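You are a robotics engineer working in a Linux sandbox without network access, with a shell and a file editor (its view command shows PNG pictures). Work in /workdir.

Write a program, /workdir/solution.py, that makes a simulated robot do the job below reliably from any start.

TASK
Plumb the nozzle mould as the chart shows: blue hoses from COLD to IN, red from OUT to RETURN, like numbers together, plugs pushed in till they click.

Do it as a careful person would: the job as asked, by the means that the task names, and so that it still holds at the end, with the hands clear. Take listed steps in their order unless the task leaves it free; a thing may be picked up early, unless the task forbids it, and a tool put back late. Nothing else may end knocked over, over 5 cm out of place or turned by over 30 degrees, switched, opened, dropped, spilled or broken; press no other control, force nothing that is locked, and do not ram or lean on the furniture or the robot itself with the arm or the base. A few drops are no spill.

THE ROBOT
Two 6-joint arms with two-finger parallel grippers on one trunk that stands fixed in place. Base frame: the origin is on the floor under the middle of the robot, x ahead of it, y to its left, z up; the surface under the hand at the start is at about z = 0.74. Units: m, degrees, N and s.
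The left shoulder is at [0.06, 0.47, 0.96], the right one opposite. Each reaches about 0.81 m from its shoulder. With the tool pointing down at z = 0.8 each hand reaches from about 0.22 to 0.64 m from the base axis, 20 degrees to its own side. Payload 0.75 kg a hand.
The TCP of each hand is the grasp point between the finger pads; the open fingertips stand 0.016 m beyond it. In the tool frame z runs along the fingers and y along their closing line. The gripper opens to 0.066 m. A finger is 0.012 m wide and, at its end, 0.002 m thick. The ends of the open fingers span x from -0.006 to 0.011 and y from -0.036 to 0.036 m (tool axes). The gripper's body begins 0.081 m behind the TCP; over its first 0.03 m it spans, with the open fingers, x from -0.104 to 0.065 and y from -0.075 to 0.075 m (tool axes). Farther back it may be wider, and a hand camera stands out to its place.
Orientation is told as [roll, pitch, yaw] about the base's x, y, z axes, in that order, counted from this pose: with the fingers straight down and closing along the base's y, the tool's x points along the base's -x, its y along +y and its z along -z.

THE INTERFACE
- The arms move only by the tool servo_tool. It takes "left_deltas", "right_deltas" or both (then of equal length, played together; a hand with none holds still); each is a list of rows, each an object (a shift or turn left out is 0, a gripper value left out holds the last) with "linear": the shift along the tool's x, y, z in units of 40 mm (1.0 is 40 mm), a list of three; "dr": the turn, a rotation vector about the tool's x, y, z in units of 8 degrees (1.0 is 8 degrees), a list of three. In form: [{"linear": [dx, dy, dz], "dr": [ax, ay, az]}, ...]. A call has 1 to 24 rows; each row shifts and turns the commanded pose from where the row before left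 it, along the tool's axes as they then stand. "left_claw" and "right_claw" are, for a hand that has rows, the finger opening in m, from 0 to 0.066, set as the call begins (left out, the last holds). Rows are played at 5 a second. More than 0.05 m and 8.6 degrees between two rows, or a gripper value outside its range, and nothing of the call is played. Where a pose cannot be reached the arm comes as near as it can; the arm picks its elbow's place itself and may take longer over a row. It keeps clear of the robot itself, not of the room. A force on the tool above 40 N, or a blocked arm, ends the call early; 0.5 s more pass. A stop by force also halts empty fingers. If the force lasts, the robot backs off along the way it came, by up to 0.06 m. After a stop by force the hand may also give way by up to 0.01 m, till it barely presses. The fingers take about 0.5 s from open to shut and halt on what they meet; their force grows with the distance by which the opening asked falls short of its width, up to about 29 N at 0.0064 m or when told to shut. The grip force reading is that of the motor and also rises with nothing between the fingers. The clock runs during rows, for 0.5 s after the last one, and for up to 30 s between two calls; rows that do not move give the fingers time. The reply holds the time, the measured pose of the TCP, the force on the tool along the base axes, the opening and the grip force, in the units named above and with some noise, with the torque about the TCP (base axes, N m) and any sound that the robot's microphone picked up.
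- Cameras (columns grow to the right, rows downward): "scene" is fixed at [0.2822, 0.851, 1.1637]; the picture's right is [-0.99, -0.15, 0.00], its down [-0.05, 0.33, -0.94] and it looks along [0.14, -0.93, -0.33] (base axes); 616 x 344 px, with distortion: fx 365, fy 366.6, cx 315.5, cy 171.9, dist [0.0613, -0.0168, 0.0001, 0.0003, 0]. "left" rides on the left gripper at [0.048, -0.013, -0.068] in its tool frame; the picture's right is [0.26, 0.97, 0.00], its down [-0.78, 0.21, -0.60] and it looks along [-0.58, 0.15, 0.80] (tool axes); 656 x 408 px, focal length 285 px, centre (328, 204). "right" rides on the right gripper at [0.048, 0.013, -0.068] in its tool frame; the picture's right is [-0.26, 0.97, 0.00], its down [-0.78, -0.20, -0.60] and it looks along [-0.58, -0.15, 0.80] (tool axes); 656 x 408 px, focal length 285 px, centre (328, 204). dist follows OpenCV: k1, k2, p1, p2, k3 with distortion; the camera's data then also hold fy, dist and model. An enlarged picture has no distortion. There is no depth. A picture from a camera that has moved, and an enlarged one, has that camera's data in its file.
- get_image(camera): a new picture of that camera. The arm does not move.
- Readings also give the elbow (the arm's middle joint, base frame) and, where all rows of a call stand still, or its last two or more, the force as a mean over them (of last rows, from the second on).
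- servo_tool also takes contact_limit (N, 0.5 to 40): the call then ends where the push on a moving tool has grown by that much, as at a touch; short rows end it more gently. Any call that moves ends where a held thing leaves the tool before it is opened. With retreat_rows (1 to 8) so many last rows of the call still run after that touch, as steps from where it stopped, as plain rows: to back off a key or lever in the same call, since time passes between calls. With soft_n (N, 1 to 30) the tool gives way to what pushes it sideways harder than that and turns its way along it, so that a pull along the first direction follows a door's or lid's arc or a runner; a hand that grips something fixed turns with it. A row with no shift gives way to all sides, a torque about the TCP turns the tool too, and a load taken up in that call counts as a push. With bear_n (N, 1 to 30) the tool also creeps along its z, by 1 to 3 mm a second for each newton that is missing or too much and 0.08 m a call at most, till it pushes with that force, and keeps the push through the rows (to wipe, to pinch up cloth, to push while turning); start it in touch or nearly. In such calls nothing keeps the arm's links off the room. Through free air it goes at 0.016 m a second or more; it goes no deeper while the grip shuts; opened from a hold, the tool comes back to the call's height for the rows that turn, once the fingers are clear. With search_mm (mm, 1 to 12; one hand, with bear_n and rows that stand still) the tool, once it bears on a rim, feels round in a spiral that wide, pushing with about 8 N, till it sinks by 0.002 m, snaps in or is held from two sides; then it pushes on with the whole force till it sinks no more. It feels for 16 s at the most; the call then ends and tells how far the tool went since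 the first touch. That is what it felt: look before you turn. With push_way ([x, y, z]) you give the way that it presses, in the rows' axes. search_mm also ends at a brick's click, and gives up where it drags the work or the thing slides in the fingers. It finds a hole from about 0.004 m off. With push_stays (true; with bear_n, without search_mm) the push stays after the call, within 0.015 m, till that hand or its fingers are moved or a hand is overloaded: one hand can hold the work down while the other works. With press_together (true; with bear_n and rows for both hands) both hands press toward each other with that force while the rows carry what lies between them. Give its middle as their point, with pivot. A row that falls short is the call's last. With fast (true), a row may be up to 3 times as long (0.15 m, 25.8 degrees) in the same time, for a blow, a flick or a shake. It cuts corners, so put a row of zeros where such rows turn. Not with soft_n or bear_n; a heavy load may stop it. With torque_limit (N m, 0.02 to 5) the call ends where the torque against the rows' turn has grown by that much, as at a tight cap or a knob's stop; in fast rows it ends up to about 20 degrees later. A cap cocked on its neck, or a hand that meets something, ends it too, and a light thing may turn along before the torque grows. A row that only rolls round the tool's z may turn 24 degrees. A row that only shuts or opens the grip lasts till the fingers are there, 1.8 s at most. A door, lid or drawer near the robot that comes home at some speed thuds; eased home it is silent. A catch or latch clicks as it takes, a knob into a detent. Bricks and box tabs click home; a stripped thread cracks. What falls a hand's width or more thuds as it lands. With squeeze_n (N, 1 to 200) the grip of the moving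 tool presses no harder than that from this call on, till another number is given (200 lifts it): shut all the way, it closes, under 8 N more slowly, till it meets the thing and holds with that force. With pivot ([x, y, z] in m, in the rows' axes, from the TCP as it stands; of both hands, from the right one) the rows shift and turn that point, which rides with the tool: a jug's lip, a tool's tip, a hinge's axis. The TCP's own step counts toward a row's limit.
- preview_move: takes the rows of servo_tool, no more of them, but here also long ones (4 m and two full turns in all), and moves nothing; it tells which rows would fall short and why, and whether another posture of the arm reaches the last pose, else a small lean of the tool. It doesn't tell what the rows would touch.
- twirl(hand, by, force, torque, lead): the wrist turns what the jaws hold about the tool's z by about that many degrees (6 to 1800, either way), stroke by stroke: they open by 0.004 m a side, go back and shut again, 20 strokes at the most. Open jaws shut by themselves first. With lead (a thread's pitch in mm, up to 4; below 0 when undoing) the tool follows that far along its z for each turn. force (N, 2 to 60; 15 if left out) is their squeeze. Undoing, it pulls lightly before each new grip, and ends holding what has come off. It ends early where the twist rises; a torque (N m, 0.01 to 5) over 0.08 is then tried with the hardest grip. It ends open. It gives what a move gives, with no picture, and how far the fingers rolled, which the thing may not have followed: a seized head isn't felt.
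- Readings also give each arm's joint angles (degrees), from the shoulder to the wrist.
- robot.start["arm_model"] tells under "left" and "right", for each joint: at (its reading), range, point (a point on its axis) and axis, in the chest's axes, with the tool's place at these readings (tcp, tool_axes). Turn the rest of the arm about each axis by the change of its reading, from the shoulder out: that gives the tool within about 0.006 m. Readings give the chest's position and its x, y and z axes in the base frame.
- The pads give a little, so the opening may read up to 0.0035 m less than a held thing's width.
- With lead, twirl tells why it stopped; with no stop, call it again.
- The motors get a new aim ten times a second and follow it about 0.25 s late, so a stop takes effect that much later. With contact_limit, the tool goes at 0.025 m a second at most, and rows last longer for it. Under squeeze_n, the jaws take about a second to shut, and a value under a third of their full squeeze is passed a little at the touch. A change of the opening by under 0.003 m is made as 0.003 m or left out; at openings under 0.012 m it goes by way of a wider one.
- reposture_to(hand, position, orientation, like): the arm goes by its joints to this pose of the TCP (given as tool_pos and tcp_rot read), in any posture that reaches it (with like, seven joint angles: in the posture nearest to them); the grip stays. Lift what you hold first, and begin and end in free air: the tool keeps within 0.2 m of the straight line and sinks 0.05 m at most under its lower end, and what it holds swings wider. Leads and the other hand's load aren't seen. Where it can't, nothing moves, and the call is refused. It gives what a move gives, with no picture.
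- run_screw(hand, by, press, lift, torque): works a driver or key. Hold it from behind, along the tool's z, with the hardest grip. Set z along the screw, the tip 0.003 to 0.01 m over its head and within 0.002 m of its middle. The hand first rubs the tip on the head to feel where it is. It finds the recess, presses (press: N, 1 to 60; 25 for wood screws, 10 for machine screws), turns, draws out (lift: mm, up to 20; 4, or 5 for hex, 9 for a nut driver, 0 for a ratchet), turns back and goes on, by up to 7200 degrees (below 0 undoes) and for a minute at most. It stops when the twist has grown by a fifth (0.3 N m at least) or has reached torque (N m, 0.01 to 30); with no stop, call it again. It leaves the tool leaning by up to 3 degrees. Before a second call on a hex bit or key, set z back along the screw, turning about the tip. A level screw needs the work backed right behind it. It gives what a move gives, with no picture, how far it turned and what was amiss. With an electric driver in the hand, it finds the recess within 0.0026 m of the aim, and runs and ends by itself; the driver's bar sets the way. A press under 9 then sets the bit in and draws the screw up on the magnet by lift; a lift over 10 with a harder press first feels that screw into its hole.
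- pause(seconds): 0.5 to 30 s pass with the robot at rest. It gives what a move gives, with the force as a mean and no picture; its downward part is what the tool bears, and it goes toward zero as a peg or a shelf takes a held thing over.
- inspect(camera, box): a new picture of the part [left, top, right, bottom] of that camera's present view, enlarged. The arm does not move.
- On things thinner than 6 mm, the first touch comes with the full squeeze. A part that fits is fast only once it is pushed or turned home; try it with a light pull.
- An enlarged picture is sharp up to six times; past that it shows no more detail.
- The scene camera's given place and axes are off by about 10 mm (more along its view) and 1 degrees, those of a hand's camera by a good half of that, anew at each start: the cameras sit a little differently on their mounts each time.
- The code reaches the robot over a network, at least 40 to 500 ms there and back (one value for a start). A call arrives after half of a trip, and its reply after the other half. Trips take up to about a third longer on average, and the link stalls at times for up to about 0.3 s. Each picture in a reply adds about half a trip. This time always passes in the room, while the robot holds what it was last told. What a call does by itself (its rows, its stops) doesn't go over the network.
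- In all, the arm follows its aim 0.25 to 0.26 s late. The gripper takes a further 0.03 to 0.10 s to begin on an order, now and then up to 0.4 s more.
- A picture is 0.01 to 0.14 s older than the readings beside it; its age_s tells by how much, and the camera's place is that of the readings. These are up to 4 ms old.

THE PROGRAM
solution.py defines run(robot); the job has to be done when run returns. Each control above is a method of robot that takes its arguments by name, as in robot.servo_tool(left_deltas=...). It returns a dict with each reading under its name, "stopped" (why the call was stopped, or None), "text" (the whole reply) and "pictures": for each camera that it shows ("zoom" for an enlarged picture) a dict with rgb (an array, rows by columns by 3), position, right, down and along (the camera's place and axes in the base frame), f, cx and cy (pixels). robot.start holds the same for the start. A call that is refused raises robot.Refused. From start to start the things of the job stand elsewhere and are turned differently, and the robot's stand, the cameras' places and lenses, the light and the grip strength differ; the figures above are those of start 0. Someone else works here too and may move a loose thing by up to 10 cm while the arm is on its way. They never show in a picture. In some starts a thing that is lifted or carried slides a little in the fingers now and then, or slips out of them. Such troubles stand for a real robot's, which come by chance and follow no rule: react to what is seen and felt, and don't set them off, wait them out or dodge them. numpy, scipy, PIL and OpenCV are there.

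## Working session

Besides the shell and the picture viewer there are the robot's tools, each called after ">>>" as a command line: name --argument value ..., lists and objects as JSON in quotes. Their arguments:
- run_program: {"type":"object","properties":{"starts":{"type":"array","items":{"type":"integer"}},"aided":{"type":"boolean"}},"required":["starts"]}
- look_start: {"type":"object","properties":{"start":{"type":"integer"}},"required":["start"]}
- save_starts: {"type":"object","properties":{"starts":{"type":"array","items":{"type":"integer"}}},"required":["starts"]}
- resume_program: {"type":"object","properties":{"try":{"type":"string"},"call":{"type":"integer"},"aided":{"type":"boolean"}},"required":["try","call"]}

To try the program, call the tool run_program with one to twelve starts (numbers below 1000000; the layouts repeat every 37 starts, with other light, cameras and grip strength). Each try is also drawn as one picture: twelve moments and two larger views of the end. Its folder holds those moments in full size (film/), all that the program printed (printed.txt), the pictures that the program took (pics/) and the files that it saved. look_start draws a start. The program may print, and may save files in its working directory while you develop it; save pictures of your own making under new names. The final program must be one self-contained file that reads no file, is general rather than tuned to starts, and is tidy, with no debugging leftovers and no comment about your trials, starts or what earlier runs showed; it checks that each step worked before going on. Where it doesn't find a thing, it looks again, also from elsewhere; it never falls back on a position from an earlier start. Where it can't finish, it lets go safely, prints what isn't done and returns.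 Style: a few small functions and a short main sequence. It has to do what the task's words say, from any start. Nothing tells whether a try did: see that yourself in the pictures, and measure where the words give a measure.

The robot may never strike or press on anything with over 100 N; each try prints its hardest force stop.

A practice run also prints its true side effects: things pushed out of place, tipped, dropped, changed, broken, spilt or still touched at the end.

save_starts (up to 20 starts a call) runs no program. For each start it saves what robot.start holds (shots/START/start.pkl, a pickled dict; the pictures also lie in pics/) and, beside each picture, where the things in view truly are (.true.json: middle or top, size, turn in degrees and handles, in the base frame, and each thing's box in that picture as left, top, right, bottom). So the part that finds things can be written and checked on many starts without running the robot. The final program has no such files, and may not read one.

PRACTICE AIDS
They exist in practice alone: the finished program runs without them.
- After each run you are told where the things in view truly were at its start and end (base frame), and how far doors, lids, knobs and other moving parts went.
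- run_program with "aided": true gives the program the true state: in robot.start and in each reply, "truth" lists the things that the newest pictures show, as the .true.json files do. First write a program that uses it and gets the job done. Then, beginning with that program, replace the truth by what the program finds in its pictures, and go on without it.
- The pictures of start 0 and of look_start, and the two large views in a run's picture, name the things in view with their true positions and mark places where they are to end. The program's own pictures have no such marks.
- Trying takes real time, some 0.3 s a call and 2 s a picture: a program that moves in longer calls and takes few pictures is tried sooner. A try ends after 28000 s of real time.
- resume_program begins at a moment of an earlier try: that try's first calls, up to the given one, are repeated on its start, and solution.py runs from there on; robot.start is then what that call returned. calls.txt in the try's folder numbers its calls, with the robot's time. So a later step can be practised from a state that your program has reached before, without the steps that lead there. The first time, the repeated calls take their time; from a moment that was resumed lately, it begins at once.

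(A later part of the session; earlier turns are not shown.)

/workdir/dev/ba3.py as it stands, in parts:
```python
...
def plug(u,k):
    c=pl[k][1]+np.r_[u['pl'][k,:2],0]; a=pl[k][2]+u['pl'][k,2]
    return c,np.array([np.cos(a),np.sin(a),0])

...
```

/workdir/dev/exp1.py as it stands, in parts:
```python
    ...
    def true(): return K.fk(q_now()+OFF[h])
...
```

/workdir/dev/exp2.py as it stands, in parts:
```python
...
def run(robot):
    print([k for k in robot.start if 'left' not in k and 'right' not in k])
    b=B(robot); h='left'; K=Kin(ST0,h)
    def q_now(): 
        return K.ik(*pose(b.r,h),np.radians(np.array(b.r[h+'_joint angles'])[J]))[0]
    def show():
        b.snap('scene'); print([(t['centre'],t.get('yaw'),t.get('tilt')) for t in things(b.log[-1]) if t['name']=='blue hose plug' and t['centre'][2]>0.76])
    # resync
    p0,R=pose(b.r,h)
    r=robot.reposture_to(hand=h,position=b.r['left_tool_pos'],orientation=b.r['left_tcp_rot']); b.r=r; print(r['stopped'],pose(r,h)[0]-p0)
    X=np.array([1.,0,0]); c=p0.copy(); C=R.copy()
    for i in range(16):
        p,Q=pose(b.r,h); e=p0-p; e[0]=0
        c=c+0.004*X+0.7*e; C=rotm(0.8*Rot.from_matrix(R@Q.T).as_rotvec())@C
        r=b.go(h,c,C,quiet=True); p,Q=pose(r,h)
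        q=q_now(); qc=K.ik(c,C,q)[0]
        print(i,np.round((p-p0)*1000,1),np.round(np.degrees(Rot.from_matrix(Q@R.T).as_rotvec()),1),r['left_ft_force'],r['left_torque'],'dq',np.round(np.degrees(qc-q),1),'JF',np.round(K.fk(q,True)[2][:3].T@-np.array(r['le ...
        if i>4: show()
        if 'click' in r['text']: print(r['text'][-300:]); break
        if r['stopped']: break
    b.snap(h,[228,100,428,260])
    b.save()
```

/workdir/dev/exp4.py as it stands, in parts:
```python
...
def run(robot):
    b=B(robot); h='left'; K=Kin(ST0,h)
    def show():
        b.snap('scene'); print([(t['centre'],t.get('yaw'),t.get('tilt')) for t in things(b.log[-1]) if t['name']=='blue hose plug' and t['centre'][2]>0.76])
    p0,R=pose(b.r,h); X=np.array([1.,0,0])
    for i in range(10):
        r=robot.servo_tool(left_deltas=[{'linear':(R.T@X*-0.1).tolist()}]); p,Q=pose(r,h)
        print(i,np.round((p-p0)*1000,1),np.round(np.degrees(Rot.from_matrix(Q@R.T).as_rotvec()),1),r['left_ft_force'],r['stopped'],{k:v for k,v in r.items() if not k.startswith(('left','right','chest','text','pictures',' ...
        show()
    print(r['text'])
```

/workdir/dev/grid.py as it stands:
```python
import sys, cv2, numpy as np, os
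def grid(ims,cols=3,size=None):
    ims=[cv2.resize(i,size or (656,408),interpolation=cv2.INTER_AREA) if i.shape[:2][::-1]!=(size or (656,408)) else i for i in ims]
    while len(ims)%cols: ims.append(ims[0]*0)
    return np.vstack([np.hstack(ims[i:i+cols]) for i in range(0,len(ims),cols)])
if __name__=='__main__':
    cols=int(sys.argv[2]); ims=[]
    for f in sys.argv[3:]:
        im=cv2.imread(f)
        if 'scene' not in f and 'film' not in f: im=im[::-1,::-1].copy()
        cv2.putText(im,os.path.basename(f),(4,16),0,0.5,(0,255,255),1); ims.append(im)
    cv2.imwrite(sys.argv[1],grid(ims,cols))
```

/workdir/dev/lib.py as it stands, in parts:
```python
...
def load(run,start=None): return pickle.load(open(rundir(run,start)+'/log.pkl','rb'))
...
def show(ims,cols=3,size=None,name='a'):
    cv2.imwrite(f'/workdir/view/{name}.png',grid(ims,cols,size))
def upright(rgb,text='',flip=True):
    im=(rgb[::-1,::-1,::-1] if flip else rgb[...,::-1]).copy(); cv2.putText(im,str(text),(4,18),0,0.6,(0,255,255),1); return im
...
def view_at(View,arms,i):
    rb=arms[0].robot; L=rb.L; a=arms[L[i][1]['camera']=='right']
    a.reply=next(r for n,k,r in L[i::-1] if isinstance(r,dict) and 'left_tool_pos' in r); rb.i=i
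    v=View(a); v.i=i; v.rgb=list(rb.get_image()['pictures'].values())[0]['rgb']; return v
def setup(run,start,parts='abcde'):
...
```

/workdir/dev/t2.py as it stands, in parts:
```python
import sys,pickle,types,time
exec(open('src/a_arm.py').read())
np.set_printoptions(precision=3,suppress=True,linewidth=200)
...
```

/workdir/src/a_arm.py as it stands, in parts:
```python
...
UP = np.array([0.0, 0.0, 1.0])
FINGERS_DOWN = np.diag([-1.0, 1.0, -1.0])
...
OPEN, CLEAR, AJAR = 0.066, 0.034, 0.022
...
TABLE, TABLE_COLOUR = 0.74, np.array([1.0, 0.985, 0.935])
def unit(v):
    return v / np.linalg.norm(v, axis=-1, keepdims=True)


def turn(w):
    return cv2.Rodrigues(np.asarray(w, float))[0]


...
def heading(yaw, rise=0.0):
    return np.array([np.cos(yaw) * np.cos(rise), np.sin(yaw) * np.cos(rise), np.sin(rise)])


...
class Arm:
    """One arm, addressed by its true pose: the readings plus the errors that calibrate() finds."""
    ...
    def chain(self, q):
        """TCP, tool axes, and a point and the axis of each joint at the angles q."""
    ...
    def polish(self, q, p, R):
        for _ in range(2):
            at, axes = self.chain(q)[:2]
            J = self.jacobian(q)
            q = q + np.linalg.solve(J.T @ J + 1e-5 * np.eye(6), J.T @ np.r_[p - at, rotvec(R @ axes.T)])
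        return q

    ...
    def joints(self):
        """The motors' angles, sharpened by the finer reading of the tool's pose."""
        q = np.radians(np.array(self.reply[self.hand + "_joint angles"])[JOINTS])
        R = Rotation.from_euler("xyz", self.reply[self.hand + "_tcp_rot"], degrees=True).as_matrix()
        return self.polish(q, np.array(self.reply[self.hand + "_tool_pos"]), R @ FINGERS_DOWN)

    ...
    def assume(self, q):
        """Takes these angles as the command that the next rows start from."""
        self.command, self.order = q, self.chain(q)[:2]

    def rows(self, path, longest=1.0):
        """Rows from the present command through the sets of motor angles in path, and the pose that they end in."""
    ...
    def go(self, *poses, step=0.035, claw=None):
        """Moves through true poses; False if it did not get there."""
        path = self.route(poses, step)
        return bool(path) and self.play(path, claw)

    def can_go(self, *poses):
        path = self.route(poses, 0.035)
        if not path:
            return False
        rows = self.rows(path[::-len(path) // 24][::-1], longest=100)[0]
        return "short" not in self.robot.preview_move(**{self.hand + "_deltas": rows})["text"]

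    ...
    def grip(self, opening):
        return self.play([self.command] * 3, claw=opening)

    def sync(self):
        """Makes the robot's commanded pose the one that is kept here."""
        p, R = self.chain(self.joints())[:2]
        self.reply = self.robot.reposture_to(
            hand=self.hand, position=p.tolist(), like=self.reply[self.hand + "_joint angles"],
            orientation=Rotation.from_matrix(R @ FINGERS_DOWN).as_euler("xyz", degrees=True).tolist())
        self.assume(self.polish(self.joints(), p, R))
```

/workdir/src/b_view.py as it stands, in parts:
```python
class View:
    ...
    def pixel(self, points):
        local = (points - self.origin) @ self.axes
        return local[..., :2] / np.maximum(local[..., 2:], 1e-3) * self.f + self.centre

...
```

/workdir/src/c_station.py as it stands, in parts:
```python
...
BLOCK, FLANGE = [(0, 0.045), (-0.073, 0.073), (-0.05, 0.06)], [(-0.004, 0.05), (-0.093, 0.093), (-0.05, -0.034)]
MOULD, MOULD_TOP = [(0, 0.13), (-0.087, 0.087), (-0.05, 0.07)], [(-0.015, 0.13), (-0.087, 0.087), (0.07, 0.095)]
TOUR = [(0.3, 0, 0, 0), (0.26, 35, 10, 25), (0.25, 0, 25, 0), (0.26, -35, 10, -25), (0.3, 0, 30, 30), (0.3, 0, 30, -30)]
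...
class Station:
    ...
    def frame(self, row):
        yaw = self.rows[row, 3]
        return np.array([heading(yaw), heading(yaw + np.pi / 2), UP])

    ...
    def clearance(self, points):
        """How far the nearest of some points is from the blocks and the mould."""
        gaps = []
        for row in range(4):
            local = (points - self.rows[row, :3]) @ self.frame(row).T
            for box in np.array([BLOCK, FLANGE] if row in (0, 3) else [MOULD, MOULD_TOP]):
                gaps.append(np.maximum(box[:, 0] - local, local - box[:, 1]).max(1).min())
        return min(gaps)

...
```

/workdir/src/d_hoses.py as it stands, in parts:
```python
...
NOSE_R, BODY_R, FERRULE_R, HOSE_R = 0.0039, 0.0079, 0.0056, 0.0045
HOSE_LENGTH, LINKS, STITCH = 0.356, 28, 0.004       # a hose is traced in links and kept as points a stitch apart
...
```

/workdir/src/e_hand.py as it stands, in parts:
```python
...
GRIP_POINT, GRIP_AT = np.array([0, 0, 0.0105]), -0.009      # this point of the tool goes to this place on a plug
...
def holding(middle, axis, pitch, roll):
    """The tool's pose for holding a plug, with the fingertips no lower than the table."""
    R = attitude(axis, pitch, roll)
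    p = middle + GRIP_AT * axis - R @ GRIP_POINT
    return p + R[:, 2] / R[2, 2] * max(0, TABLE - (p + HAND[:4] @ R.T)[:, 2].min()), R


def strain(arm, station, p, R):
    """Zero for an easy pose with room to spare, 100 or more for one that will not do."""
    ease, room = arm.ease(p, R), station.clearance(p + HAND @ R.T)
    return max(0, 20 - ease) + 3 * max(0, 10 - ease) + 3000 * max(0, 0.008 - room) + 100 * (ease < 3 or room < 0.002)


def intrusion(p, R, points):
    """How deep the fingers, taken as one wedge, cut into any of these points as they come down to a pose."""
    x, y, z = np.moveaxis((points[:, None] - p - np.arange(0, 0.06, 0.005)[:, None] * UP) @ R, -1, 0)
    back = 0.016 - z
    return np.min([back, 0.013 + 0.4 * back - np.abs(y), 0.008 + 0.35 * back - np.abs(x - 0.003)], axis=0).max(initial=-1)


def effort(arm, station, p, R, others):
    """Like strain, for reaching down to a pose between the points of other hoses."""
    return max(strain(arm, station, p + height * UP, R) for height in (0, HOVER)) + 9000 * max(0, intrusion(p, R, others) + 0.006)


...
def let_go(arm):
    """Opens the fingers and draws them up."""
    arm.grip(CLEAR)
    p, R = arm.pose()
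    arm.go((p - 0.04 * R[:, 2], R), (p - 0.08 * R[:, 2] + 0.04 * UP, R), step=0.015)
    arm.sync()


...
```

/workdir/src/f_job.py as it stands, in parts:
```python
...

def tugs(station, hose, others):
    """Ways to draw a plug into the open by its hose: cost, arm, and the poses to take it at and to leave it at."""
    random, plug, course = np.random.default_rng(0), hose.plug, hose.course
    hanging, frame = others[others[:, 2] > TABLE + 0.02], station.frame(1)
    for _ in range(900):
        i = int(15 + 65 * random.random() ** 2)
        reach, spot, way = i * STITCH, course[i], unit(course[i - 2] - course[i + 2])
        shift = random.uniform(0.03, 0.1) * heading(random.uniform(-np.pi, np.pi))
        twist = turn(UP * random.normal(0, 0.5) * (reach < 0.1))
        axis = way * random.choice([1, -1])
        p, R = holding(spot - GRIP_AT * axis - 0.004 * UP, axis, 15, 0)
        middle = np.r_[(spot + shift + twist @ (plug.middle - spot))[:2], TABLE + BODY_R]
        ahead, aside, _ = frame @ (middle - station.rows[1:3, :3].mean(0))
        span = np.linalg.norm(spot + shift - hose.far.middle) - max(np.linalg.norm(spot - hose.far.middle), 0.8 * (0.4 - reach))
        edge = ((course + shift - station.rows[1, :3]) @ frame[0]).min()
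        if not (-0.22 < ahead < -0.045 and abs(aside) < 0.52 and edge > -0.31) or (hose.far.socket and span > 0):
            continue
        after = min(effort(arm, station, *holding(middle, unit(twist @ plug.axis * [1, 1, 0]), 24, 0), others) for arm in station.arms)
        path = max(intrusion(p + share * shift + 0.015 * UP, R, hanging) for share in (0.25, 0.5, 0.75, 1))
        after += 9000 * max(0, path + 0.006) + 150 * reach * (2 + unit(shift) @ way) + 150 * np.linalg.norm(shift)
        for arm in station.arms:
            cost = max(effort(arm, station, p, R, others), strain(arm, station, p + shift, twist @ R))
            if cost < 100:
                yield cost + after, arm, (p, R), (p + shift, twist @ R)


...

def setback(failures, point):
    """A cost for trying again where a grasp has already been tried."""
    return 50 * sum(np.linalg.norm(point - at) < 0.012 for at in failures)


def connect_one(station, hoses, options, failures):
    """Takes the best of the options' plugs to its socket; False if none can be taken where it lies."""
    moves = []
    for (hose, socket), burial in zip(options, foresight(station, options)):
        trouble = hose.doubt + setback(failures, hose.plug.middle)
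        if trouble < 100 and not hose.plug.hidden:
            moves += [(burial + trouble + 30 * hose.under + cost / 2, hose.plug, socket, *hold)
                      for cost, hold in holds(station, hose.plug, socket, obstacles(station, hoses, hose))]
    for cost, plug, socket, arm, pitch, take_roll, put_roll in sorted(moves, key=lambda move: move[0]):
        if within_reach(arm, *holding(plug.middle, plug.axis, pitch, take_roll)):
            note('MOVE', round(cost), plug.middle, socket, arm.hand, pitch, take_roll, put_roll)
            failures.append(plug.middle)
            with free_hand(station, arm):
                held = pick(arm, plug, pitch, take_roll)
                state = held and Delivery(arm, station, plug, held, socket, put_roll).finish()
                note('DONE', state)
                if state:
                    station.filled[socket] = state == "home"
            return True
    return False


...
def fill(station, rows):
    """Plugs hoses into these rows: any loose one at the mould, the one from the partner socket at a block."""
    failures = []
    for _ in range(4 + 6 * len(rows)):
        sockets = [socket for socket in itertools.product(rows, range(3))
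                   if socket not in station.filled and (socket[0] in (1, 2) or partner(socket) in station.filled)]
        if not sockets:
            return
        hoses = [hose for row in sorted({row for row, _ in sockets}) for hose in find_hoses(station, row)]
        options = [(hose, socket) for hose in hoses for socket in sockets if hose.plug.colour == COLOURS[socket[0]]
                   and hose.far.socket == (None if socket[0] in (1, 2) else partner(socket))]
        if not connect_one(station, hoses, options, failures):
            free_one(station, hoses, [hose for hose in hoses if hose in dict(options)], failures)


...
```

View /workdir/view/a.png

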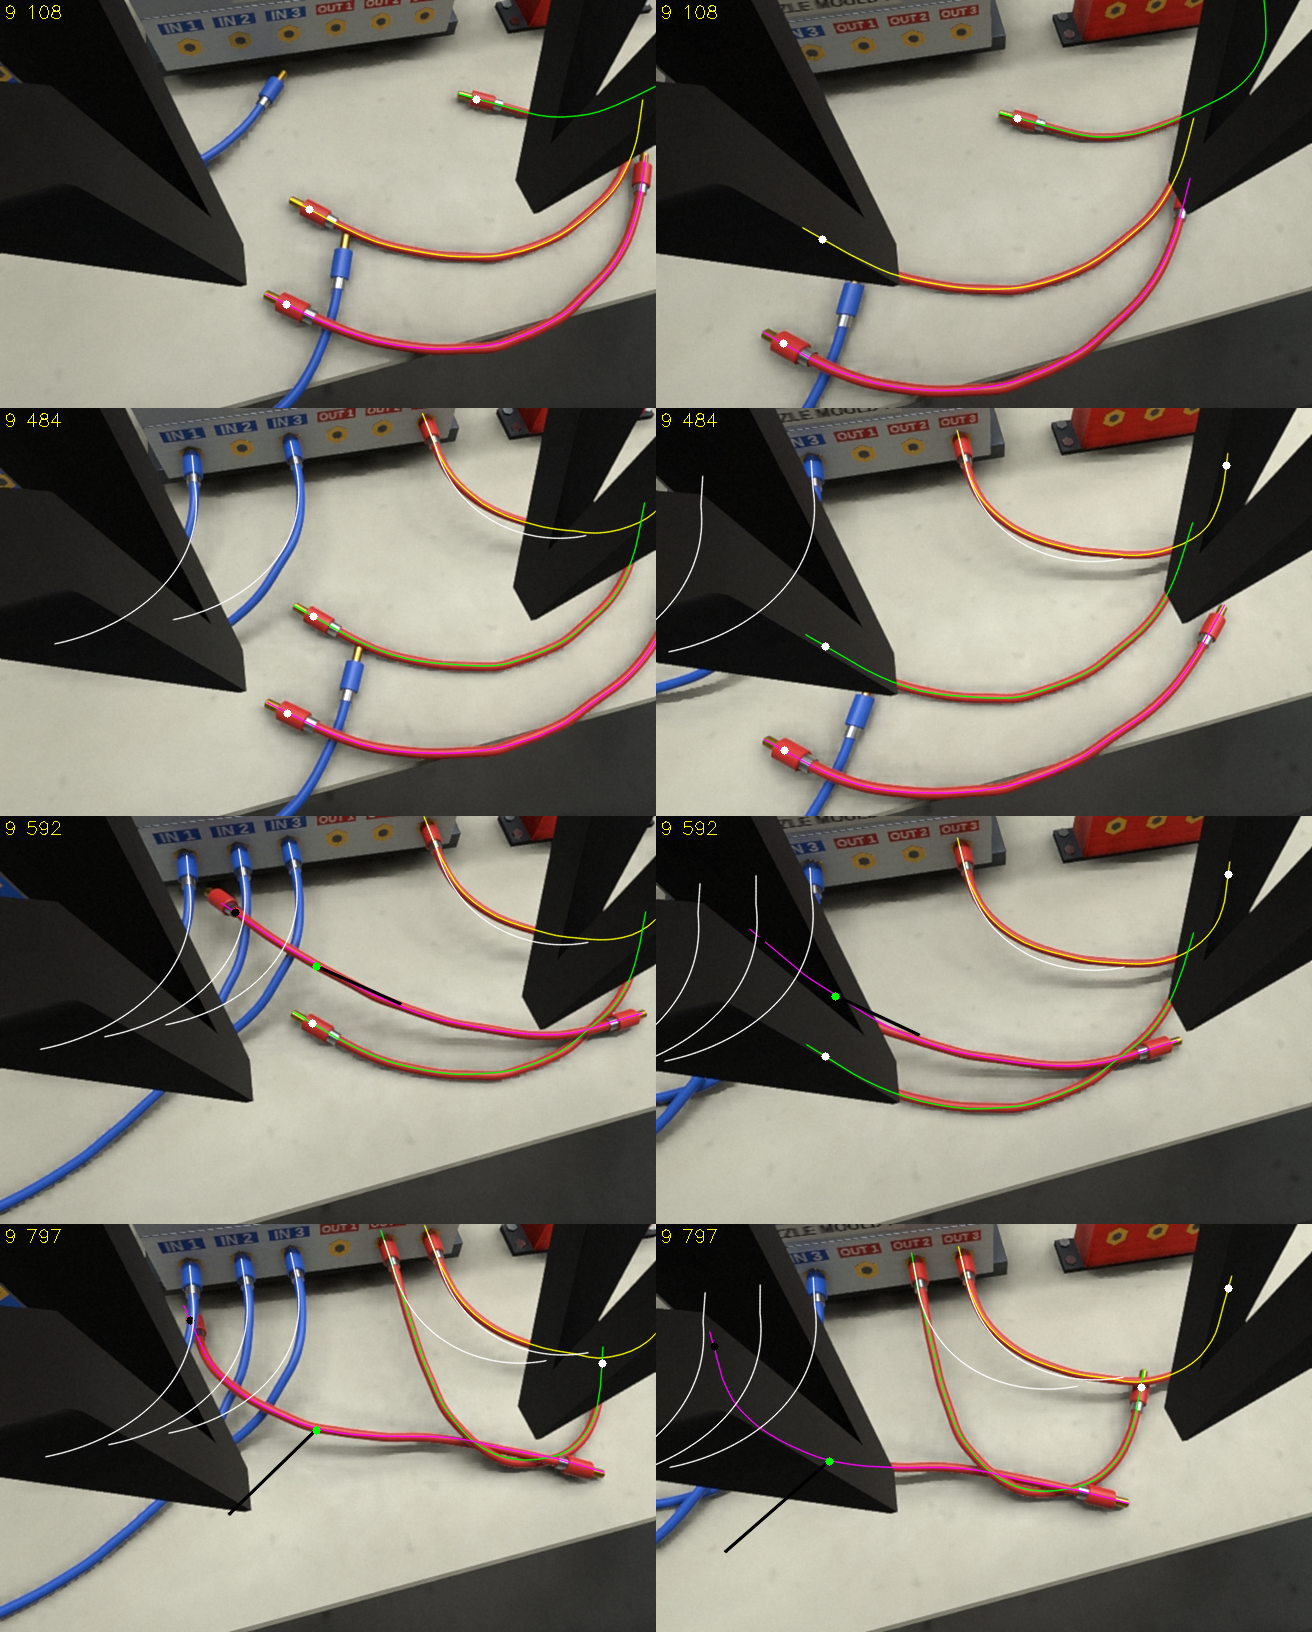

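```bash
cd /workdir/dev; python3 - <<'E'
from lib import *
import json
ns,L,arms,st=setup(29,9,'abcdef'); globals().update(ns)
print(st.rows)
for t in L[0][2].get('truth') or []:
    if 'hose' not in t['name']: print(t)
idx=[i for i,(n,k,r) in enumerate(L[:60]) if n=='inspect']
ims=[]
for i in idx:
    v=view_at(View,arms,i)
    mid=st.rows[1:3,:3].mean(0); F=st.frame(1)
    px=v.pixel(mid+0.07*UP)
    d=unit(mid+0.08*UP-v.origin)
    print(i,v.arm.hand,px.round(),v.origin.round(3))
E
```

```text
[[ 0.5515  0.1569  0.7902  0.0015]
 [ 0.5516 -0.0906  0.79   -0.0026]
 [ 0.5515 -0.2256  0.79   -0.0026]
 [ 0.5513 -0.4745  0.7897 -0.0012]]
8 left [-330.  237.] [0.233 0.186 1.046]
11 left [-792.  144.] [0.375 0.149 1.021]
13 left [-14048.  -6314.] [0.417 0.042 0.957]
15 left [-969.  242.] [0.335 0.147 0.9  ]
17 left [-190.  279.] [0.425 0.315 0.951]
19 left [-687.  745.] [0.28  0.089 0.884]
21 left [-317.  -60.] [0.302 0.229 0.937]
23 left [ 32. 217.] [ 0.39  -0.026  1.009]
25 left [ 17. 306.] [ 0.348 -0.087  0.907]
27 left [-11. 336.] [0.444 0.057 0.936]
29 left [ 88. 338.] [ 0.275 -0.107  0.857]
31 left [  4. 238.] [ 0.294 -0.044  0.885]
34 right [1270.  160.] [ 0.356 -0.463  1.036]
36 right [802. 253.] [ 0.414 -0.642  0.962]
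38 right [1460.  208.] [ 0.315 -0.464  0.912]
40 right [115961. -16202.] [ 0.434 -0.294  0.95 ]
42 right [ 966. -105.] [ 0.259 -0.527  0.906]
44 right [1242.  677.] [ 0.258 -0.4    0.892]
46 right [583. 277.] [ 0.372 -0.21   1.031]
48 right [605. 286.] [ 0.432 -0.389  0.963]
50 right [625. 371.] [ 0.327 -0.212  0.904]
52 right [513. 304.] [ 0.431 -0.065  0.954]
54 right [622. 217.] [ 0.297 -0.299  0.941]
56 right [476. 397.] [ 0.271 -0.153  0.884]
```

```bash
cd /workdir/dev; python3 - <<'E'
from lib import *
ns,L,arms,st=setup(29,9,'abcdef'); globals().update(ns)
ims=[]
for i in (23,25,29,46,50,56):
    v=view_at(View,arms,i); row=1 if v.arm.hand=='left' else 2
    F=st.frame(row); mid=st.rows[row,:3]
    im=np.clip((v.rgb/255.)**0.6*255,0,255).astype(np.uint8).copy()
    for x,z,c in ((0,0.04,(255,255,255)),(0,0.05,(255,0,255)),(0,0.06,(255,255,0)),(0,0.07,(0,255,0)),(-0.015,0.07,(255,0,0)),(0,0.095,(0,255,255))):
        pts=mid+np.array([[x,y,z] for y in (-0.03,0.0)])@F
        cv2.polylines(im,[np.int32(v.pixel(pts)*16)],False,c,1,cv2.LINE_AA,4)
    ims.append(upright(im,i))
show(ims,2)
E
python3 - <<'E'
import json,glob
f=sorted(glob.glob('/workdir/shots/*/pics/*scene.true.json')+glob.glob('/workdir/shots/*/*scene*.true.json'))[0]
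for t in json.load(open(f)):
    if 'hose' not in str(t.get('name','')): print(t)
E
```

```text
Traceback (most recent call last):
  File "<stdin>", line 4, in <module>
AttributeError: 'str' object has no attribute 'get'
```

View /workdir/view/a.png

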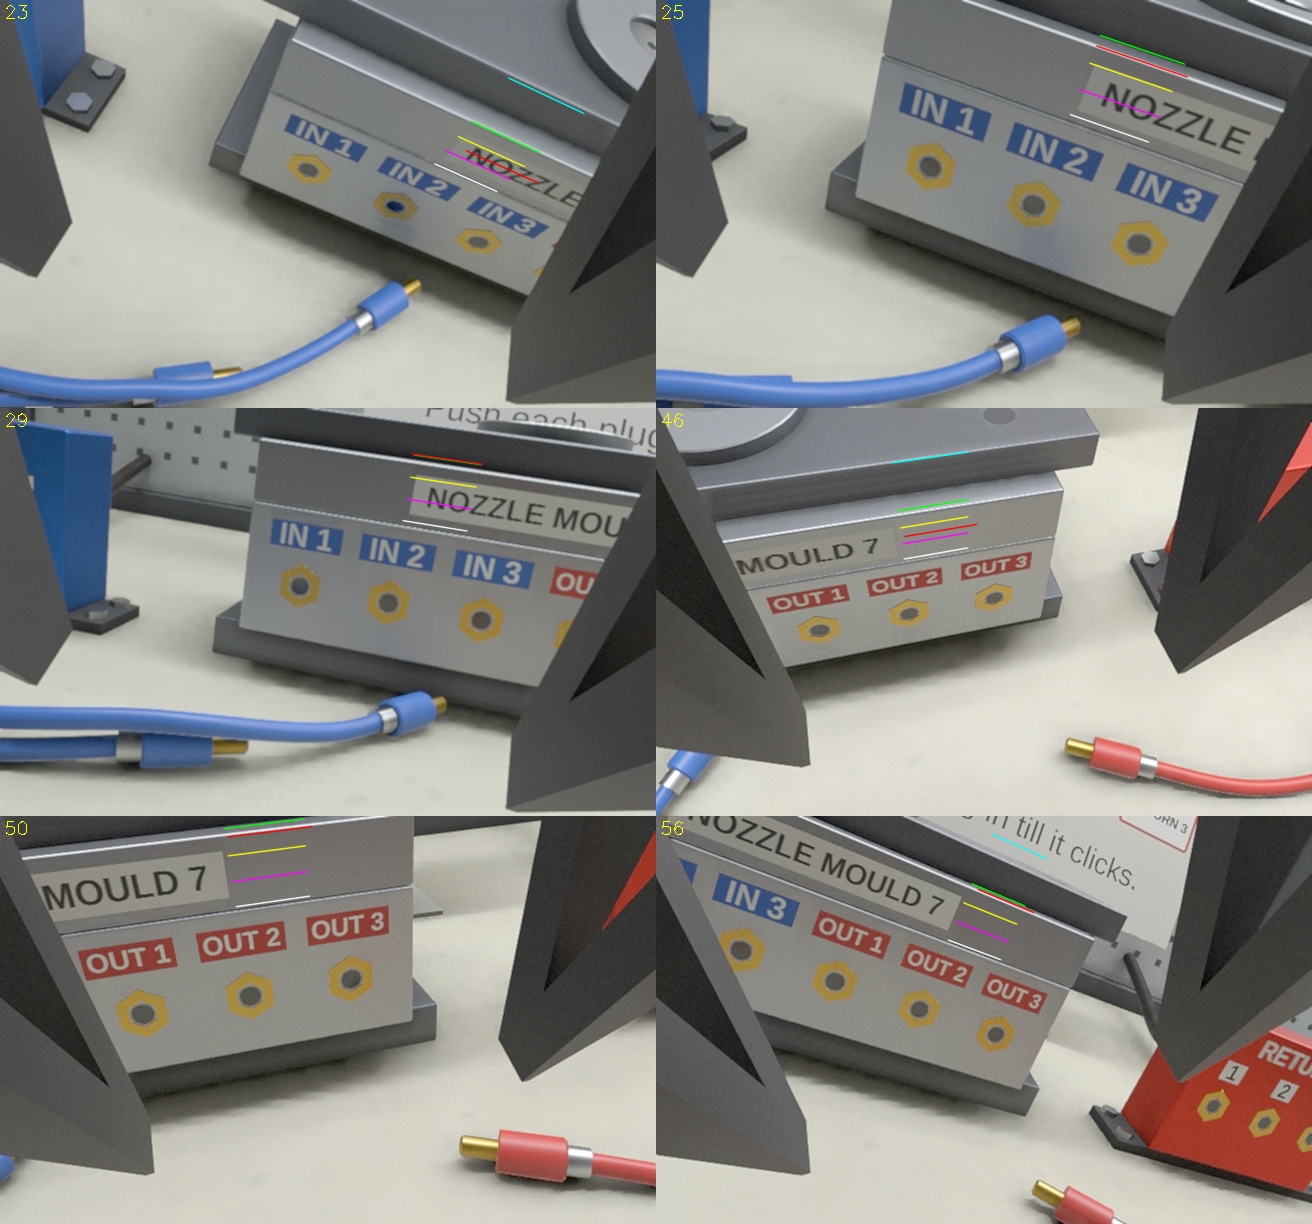

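```bash
cd /workdir; cat runs/029_start11/printed.txt | tail -25; tail -12 runs/029_start11/notes.txt | cut -c1-200; cd dev; python3 - <<'E'
from lib import *
ns,L,arms,st=setup(29,11,'abcdef'); globals().update(ns)
for i in range(432,len(L)):
    n,k,r=L[i]
    if n=='note': continue
    if isinstance(r,dict):
        print(i,n,len(k.get('left_deltas',[])),r.get('left_tool_pos'),r.get('left_tcp_rot'),r.get('left_joint angles'),r.get('left_elbow'),(r.get('text') or '')[:420].replace('\n',' | ') if n=='preview_move' or 'reach' in (r.get('text') or '') else '')
    else: print(i,n,k,r)
print(arms[0].points[0],arms[1].points[0])
E
```

```text
    ~~~~~~^^^^^^^^^^^^^^^^^^^^^^^^^^^^^^^^^^^^^^^^^^^^^^^^^^^^^^^^^^^^^^^^^^^^^^^^^^
  File "solution.py", line 194, in go
    return bool(path) and self.play(path, claw)
                          ~~~~~~~~~^^^^^^^^^^^^
  File "solution.py", line 162, in play
    self.sync()
    ~~~~~~~~~^^
  File "solution.py", line 234, in sync
    self.reply = self.robot.reposture_to(
                 ~~~~~~~~~~~~~~~~~~~~~~~^
        hand=self.hand, position=p.tolist(), like=self.reply[self.hand + "_joint angles"],
        ^^^^^^^^^^^^^^^^^^^^^^^^^^^^^^^^^^^^^^^^^^^^^^^^^^^^^^^^^^^^^^^^^^^^^^^^^^^^^^^^^^
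        orientation=Rotation.from_matrix(R @ FINGERS_DOWN).as_euler("xyz", degrees=True).tolist())
        ^^^^^^^^^^^^^^^^^^^^^^^^^^^^^^^^^^^^^^^^^^^^^^^^^^^^^^^^^^^^^^^^^^^^^^^^^^^^^^^^^^^^^^^^^^
  File "solution.py", line 1154, in call
    try: r = getattr(s.r, name)(**k)
             ~~~~~~~~~~~~~~~~~~^^^^^
           ~~~~~~~~~~~~^^
Refused: it found no way there; nothing moved

calls 449 real 615 cpu 105
407   push 16 0 [9.1 1.6 0.5] [ 0.1 -0.1] [-23.3, 11.1, 3.1]  
409   push 18 0 [9.7 1.8 0.7] [ 0.5 -0.1] [-18.9, 2.7, 4.2]  
411   push 20 0 [10.2  1.9  0.5] [ 0.3 -0.1] [-25.1, 7.7, 5.3]  
413   push 21 -1 [10.4  2.2  0.1] [ 0.2 -0.1] [-29.2, 11.4, 6.1]  
415   push 22 -1 [14.3  2.2  0.1] [-0.3  0.2] [-27.0, 9.2, 2.9] snap 
417 DONE home
432 scan blue 6 [(105, [(0, 4), (1, 5), (2, 3)]), (358, [(0, 0), (1, 5), (2, 3), (4, 4)])]
435 MOVE 21 [ 0.312 -0.009  0.748] (1, 1) left 35 14 -12
439 hover 0.88 [ 0.5 -1.4  0.9] [312.3 -10.2 748.5]
441   glide [0.3 0.1 0.5] [ 0.2 -0.3 -0.1  0.1 -0.1 -0.3]
444   down [-1.6  3.3  9.5]
445 DONE None
434 preview_move 18 None None None None every row is in reach
436 servo_tool 15 [0.2721, 0.015, 0.8591] [14.1, -34.6, -62.9] [72.6, 22.5, 0.0, 108.2, -50.0, 25.7, 55.5] [0.1111, 0.3081, 1.214] 
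437 servo_tool 13 [0.2928, -0.0061, 0.8169] [13.9, -35.9, -63.0] [70.7, 31.4, 0.0, 103.4, -59.7, 21.3, 64.5] [0.1281, 0.2751, 1.1849] 
438 inspect 0 None None None None 
440 servo_tool 12 [0.2904, -0.0051, 0.7857] [13.2, -35.2, -62.8] [70.7, 35.4, 0.0, 103.4, -66.6, 19.3, 72.1] [0.1331, 0.2599, 1.17] 
442 servo_tool 6 [0.2893, -0.0032, 0.7759] [13.4, -34.4, -63.2] [70.8, 36.5, 0.0, 103.4, -67.8, 19.1, 73.1] [0.1348, 0.2561, 1.1661] time_s: 606.3 | left_tool_pos: [0.2893, -0.0032, 0.7759] | left_tcp_rot: [13.4, -34.4, -63.2] | left_ft_force: [-0.7, 2.5, 4.0] | left_torque: [0.13, -0.12, 0.2] | left_grip_width: 0.0224 | left_gripper_force: 0.1 | left_joint angles: [70.8, 36.5, 0.0, 103.4, -67.8, 19.1, 73.1] | left_elbow: [0.1348, 0.2561, 1.1661] | left hand out of reach, approached as far as the arm can: row 3 (row 3: the arm would meet the robot's body; short by 
443 reposture_to 0 [0.2884, -0.0019, 0.7726] [13.4, -34.0, -63.2] [70.8, 36.8, 0.0, 103.4, -67.4, 19.1, 72.8] [0.1349, 0.255, 1.1639] 
446 servo_tool 3 [0.2883, -0.0015, 0.7715] [13.4, -33.9, -63.2] [70.8, 37.0, 0.0, 103.4, -67.6, 19.1, 73.1] [0.1349, 0.255, 1.1639] 
447 servo_tool 9 [0.2879, 0.0001, 0.77] [13.5, -33.7, -63.2] [70.8, 37.0, 0.0, 103.7, -67.6, 19.1, 73.1] [0.1349, 0.255, 1.1639] time_s: 609.5 | left_tool_pos: [0.2879, 0.0001, 0.77] | left_tcp_rot: [13.5, -33.7, -63.2] | left_ft_force: [1.2, -4.8, 0.6] | left_torque: [0.06, 0.01, 0.08] | left_grip_width: 0.0343 | left_gripper_force: 0.1 | left_joint angles: [70.8, 37.0, 0.0, 103.7, -67.6, 19.1, 73.1] | left_elbow: [0.1349, 0.255, 1.1639] | left hand out of reach, approached as far as the arm can: row 1 (row 1: the arm would meet the robot's body; short by 0.01
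448 reposture_to {'hand': 'left', 'position': [0.2879000011309363, 9.999764263390887e-05, 0.7700000022591089], 'like': [70.8, 37.0, 0.0, 103.7, -67.6, 19.1, 73.1], 'orientation': [13.499999969920747, -33.69999990349607, -63.199999985371434]} it found no way there; nothing moved
[0.06  0.47  0.912] [ 0.06   -0.47    0.9119]
```

```bash
cd /workdir; cp -r src dev/src_ctx5; python3 - <<'E'
import re
def sub(f,a,b):
    s=open(f).read(); assert s.count(a)==1,(f,a,s.count(a)); open(f,'w').write(s.replace(a,b))
sub('src/c_station.py','''MOULD, MOULD_TOP = [(0, 0.13), (-0.087, 0.087), (-0.05, 0.07)], [(-0.015, 0.13), (-0.087, 0.087), (0.07, 0.095)]''',
 '''MOULD = [(0, 0.13), (-0.087, 0.087), (-0.05, 0.085)]''')
sub('src/c_station.py','else [MOULD, MOULD_TOP])','else [MOULD])')
sub('src/a_arm.py','''        """Makes the robot's commanded pose the one that is kept here."""
        p, R = self.chain(self.joints())[:2]
        self.reply = self.robot.reposture_to(
            hand=self.hand, position=p.tolist(), like=self.reply[self.hand + "_joint angles"],
            orientation=Rotation.from_matrix(R @ FINGERS_DOWN).as_euler("xyz", degrees=True).tolist())
        self.assume(self.polish(self.joints(), p, R))
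''','''        """Makes the robot's commanded pose the one that is kept here, a little higher if it may not stay."""
        p, R = self.chain(self.joints())[:2]
        orientation = Rotation.from_matrix(R @ FINGERS_DOWN).as_euler("xyz", degrees=True).tolist()
        for goal in p, p + 0.02 * UP, p + [0.02, 0, 0.05]:
            with contextlib.suppress(self.robot.Refused):
                self.reply = self.robot.reposture_to(hand=self.hand, position=goal.tolist(), orientation=orientation,
                                                     like=self.reply[self.hand + "_joint angles"])
                return self.assume(self.polish(self.joints(), goal, R))
        self.assume(self.joints())
''')
E
sed -n 1,3p runs/029_start11/calls.txt; tail -6 runs/029_start11/calls.txt | cut -c1-200
cat > /tmp/exp.py <<'E'

def run(robot):
    arm = Arm(robot, 'left')
    print(arm.reply['left_tool_pos'])
    p, R = arm.chain(arm.joints())[:2]
    orientation = Rotation.from_matrix(R @ FINGERS_DOWN).as_euler("xyz", degrees=True).tolist()
    for d in ([0,0,0.02],[0.02,0,0],[-0.02,0,0.05],[0,0,0.1]):
        print(d, robot.preview_move(left_deltas=[{'linear':(R.T@d/0.04).tolist()}])['text'][:200])
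    for goal in p, p + 0.02 * UP, p + [0.02, 0, 0.05]:
        try:
            r = robot.reposture_to(hand='left', position=goal.tolist(), orientation=orientation, like=arm.reply["left_joint angles"])
            print('ok', goal, r['left_tool_pos']); break
        except robot.Refused as e: print('refused', goal, e)
E
cat src/a_arm.py /tmp/exp.py > solution.py
```

```text
1 1.0 s reposture_to
2 1.9 s reposture_to
3 4.8 s servo_tool
306 601.5 s inspect
307 605.0 s servo_tool
308 606.3 s servo_tool
309 607.3 s reposture_to
310 608.6 s servo_tool
311 609.5 s servo_tool
```

>>> resume_program --try "029_start11" --call 311

```text
start 11: the program crashed; ended at 610 s after 0 calls; force stops 1, the hardest at 40 N; side effects: none; picture: runs/030_start11/film.png
truly, at the start (base frame, m): blue hose middle [0.431, 0.175, 0.748]; blue hose plug middle [0.47, 0.356, 0.748], turned -43.0 degrees; blue hose plug middle [0.524, 0.012, 0.748], turned -124.0 degrees; blue hose middle [0.297, 0.174, 0.745]; blue hose plug middle [0.402, 0.329, 0.748], turned -62.0 degrees; blue hose plug middle [0.321, -0.012, 0.748], turned -144.0 degrees; blue hose middle [0.431, 0.179, 0.745]; blue hose plug middle [0.523, 0.344, 0.748], turned -56.0 degrees; blue hose plug middle [0.474, -0.001, 0.748], turned -135.0 degrees; red hose middle [0.265, -0.246, 0.744]; red hose plug middle [0.363, -0.086, 0.748], turned -60.0 degrees; red hose plug middle [0.296, -0.431, 0.748], turned -142.0 degrees; red hose middle [0.439, -0.368, 0.745]; red hose plug middle [0.501, -0.192, 0.748], turned -48.0 degrees; red hose plug middle [0.508, -0.543, 0.748], turned -130.0 degrees; red hose middle [0.389, -0.303, 0.747]
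truly, at the end (base frame, m): blue hose middle [0.424, 0.167, 0.759]; blue hose plug middle [0.46, 0.337, 0.748], turned -48.0 degrees; blue hose plug middle [0.545, 0.053, 0.79], turned -91.0 degrees; blue hose middle [0.297, 0.174, 0.745]; blue hose plug middle [0.402, 0.329, 0.748], turned -62.0 degrees; blue hose plug middle [0.321, -0.012, 0.748], turned -144.0 degrees; blue hose middle [0.434, 0.084, 0.757]; blue hose plug middle [0.473, 0.261, 0.748], turned -44.0 degrees; blue hose plug middle [0.544, -0.037, 0.789], turned -92.0 degrees; red hose middle [0.384, -0.178, 0.76]; red hose plug middle [0.545, -0.083, 0.79], turned -90.0 degrees; red hose middle [0.435, -0.3, 0.758]; red hose plug middle [0.545, -0.173, 0.79], turned -89.0 degrees; red hose plug middle [0.475, -0.474, 0.748], turned -133.0 degrees; red hose middle [0.403, -0.21, 0.761]; red hose plug middle [0.545, -0.128, 0.79], turned -90.0 degrees
Traceback (most recent call last):
  File "solution.py", line 243, in run
    arm = Arm(robot, 'left')
  File "solution.py", line 67, in __init__
    pixels = robot.start["pictures"][hand]["rgb"].reshape(-1, 3)
             ~~~~~~~~~~~~~~~~~~~~~~~^^^^^^
KeyError: 'left'
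```

```bash
cd /workdir; cat > solution.py <<'E'
import numpy as np
from scipy.spatial.transform import Rotation
def run(robot):
    s = robot.start
    p = np.array(s['left_tool_pos']); o = s['left_tcp_rot']
    R = Rotation.from_euler('xyz', o, degrees=True).as_matrix() @ np.diag([-1., 1, -1])
    for d in ([0,0,0.005],[0,0,0.02],[0.02,0,0],[-0.02,0,0.05],[0,0,0.1]):
        print(d, robot.preview_move(left_deltas=[{'linear':(R.T@d/0.04).tolist()}])['text'][:200])
    for goal in p, p + [0, 0, 0.02], p + [0.02, 0, 0.05]:
        try:
            r = robot.reposture_to(hand='left', position=goal.tolist(), orientation=o, like=s["left_joint angles"])
            print('ok', goal, r['left_tool_pos']); break
        except robot.Refused as e: print('refused', goal, e)
    r = robot.servo_tool(left_deltas=[{'linear':(R.T@[0,0,0.02]/0.04).tolist()}]*3); print(r['left_tool_pos'], r['text'][-200:])
E
```

```text
(no output)
```

>>> resume_program --try "029_start11" --call 311

```text
start 11: the program ran to its end; ended at 613 s after 8 calls; force stops 0; side effects: none; picture: runs/031_start11/film.png
truly, at the start (base frame, m): blue hose middle [0.431, 0.175, 0.748]; blue hose plug middle [0.47, 0.356, 0.748], turned -43.0 degrees; blue hose plug middle [0.524, 0.012, 0.748], turned -124.0 degrees; blue hose middle [0.297, 0.174, 0.745]; blue hose plug middle [0.402, 0.329, 0.748], turned -62.0 degrees; blue hose plug middle [0.321, -0.012, 0.748], turned -144.0 degrees; blue hose middle [0.431, 0.179, 0.745]; blue hose plug middle [0.523, 0.344, 0.748], turned -56.0 degrees; blue hose plug middle [0.474, -0.001, 0.748], turned -135.0 degrees; red hose middle [0.265, -0.246, 0.744]; red hose plug middle [0.363, -0.086, 0.748], turned -60.0 degrees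; red hose plug middle [0.296, -0.431, 0.748], turned -142.0 degrees; red hose middle [0.439, -0.368, 0.745]; red hose plug middle [0.501, -0.192, 0.748], turned -48.0 degrees; red hose plug middle [0.508, -0.543, 0.748], turned -130.0 degrees; red hose middle [0.389, -0.303, 0.747]
truly, at the end (base frame, m): blue hose middle [0.424, 0.167, 0.759]; blue hose plug middle [0.46, 0.337, 0.748], turned -48.0 degrees; blue hose plug middle [0.545, 0.053, 0.79], turned -91.0 degrees; blue hose middle [0.297, 0.174, 0.745]; blue hose plug middle [0.402, 0.329, 0.748], turned -62.0 degrees; blue hose plug middle [0.321, -0.012, 0.748], turned -144.0 degrees; blue hose middle [0.434, 0.084, 0.757]; blue hose plug middle [0.473, 0.261, 0.748], turned -44.0 degrees; blue hose plug middle [0.544, -0.037, 0.789], turned -92.0 degrees; red hose middle [0.384, -0.178, 0.76]; red hose plug middle [0.545, -0.083, 0.79], turned -90.0 degrees; red hose middle [0.435, -0.3, 0.758]; red hose plug middle [0.545, -0.173, 0.79], turned -89.0 degrees; red hose plug middle [0.475, -0.474, 0.748], turned -133.0 degrees; red hose middle [0.403, -0.21, 0.761]; red hose plug middle [0.545, -0.128, 0.79], turned -90.0 degrees
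[0, 0, 0.005] every row is in reach
[0, 0, 0.02] every row is in reach
[0.02, 0, 0] every row is in reach
[-0.02, 0, 0.05] every row is in reach
[0, 0, 0.1] every row is in reach
refused [2.878e-01 1.000e-04 7.701e-01] it found no way there; nothing moved
ok [2.878e-01 1.000e-04 7.901e-01] [0.2853, 0.0051, 0.7728]
[0.285, 0.0075, 0.8306] ]
left joints allow a turn about the tool's z of: [220.0, -120.0]
chest position: [0.0, -0.0, 0.96]
chest axes: [[1.0, 0.0, 0.0], [0.0, 1.0, 0.0], [0.0, 0.0, 1.0]]
stops so far: 1, the hardest at 40 N
```

```bash
cd /workdir; python3 - <<'E'
def sub(f,a,b):
    s=open(f).read(); assert s.count(a)==1,(f,a,s.count(a)); open(f,'w').write(s.replace(a,b))
sub('src/e_hand.py','''    """Opens the fingers and draws them up."""
    arm.grip(CLEAR)
    p, R = arm.pose()
    arm.go((p - 0.04 * R[:, 2], R), (p - 0.08 * R[:, 2] + 0.04 * UP, R), step=0.015)
    arm.sync()
''','''    """Opens the fingers and draws them back, or straight up if there is no room for that."""
    arm.grip(CLEAR)
    p, R = arm.pose()
    if not arm.go((p - 0.04 * R[:, 2], R), (p - 0.08 * R[:, 2] + 0.04 * UP, R), step=0.015):
        arm.go((arm.pose()[0] + 0.1 * UP, R), step=0.015)
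    arm.sync()
''')
s=open('src/f_job.py').read()
a=s.index('def tugs('); b=s.index('def setback')
s=s[:a]+'''def random_tug(hose, random):
    """A place on a hose, a shift and a turn for it, and the plug's middle and axis after that.

    Near the fingers a hose moves with them; farther off it only follows a pull along itself."""
    course, i = hose.course, int(15 + 65 * random.random() ** 2)
    if i * STITCH < 0.1:
        shift = random.uniform(0.03, 0.1) * heading(random.uniform(-np.pi, np.pi))
        twist = turn(random.normal(0, 0.5) * UP)
        return i, shift, twist, course[i] + shift + twist @ (hose.plug.middle - course[i]), twist @ hose.plug.axis
    n = random.integers(8, 32)
    shift = n * STITCH * turn(random.normal(0, 0.4) * UP) @ unit((course[i + 2] - course[i - 2]) * [1, 1, 0])
    return i, shift, np.eye(3), course[n + 5], course[n + 3] - course[n + 7]


def tugs(station, hose, others):
    """Ways to draw a plug into the open by its hose: cost, arm, and the poses to take it at and to leave it at."""
    random, course, hanging = np.random.default_rng(0), hose.course, others[others[:, 2] > TABLE + 0.02]
    frame, mould = station.frame(1) * [[1], [1 if hose.plug.colour == "blue" else -1], [1]], station.rows[1:3, :3].mean(0)
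    edge = min(-0.25, ((course - mould) @ frame[0]).min())
    for _ in range(900):
        i, shift, twist, middle, axis = random_tug(hose, random)
        spot, (ahead, aside, _) = course[i], frame @ (middle - mould)
        if hose.far.socket:
            slack = max(np.linalg.norm(spot - hose.far.middle), 0.8 * (0.4 - i * STITCH))
            safe = np.linalg.norm(spot + shift - hose.far.middle) < slack
        else:
            safe = ((spot + shift + (course - spot) @ twist.T - mould) @ frame[0]).min() > edge
        if not (safe and -0.22 < ahead < -0.045 and -0.06 < aside < 0.5):
            continue
        along = unit(course[i + 2] - course[i - 2]) * random.choice([1, -1])
        p, R = holding(spot - GRIP_AT * along - 0.004 * UP, along, 15, 0)
        pose = holding(np.r_[middle[:2], TABLE + BODY_R], unit(axis * [1, 1, 0]), 24, 0)
        path = max(intrusion(p + share * shift + 0.015 * UP, R, hanging) for share in (0.25, 0.5, 0.75, 1))
        after = min(effort(arm, station, *pose, others) for arm in station.arms) + 9000 * max(0, path + 0.006)
        for arm in station.arms:
            cost = max(effort(arm, station, p, R, others), strain(arm, station, p + shift, twist @ R))
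            if cost < 100:
                yield cost + after + 150 * (i * STITCH + np.linalg.norm(shift)), arm, (p, R), (p + shift, twist @ R)


def within_reach(arm, p, R):
    """Whether the arm can come down to a pose, with some room to its own body."""
    return arm.can_go((p + 0.1 * UP, R), (p - 0.012 * UP, R), (p - [0.012, 0, 0.012], R))


'''+s[b:]
s=s.replace('30 * hose.under','80 * hose.under').replace('range(4 + 6 * len(rows))','range(4 + 9 * len(rows))')
open('src/f_job.py','w').write(s)
E
cd dev; python3 t20.py 29 9 0,1 592 797 1012 2>&1 | cut -c1-200
```

```text
   scan red 5 [(130, [(0, 1), (2, 4), (3, 3)]), (171, [(0, 0), (1, 1), (2, 4), (3, 3)])]
     [ 389. -124.  746.]  (2, 0) burial 5 doubt 0 under False intr -20 (23, 'right', (20, -14, 0))
     [ 389. -124.  746.]  (2, 1) burial 0 doubt 0 under False intr -20 (22, 'right', (20, -14, 0))
     [520. -73. 740.] hidden (2, 0) burial 5 doubt 0 under False intr 24 None
     [520. -73. 740.] hidden (2, 1) burial 0 doubt 0 under False intr 24 None
    tug 103 47 right [ 433. -144.  764.] [ -8. -92.   0.] [0. 0. 0.]
    tug 103 49 right [ 438. -139.  762.] [ -5. -96.   0.] [0. 0. 0.]
   times 5.3 0.3 1.0
   scan red 5 [(141, [(0, 2), (1, 3), (4, 4)]), (183, [(0, 2), (1, 1), (3, 3), (4, 4)])]
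     [525. -32. 748.] hidden (2, 0) burial 0 doubt 0 under False intr 23 None
   times 5.4 0.1 0.1
   scan red 5 [(125, [(0, 2), (1, 3), (4, 4)]), (173, [(0, 0), (1, 3), (2, 2), (4, 4)])]
     [449.  80. 750.] hidden (2, 0) burial 0 doubt 0 under False intr -2 (38, 'right', (20, 14, 0))
   times 3.5 0.1 0.0
```

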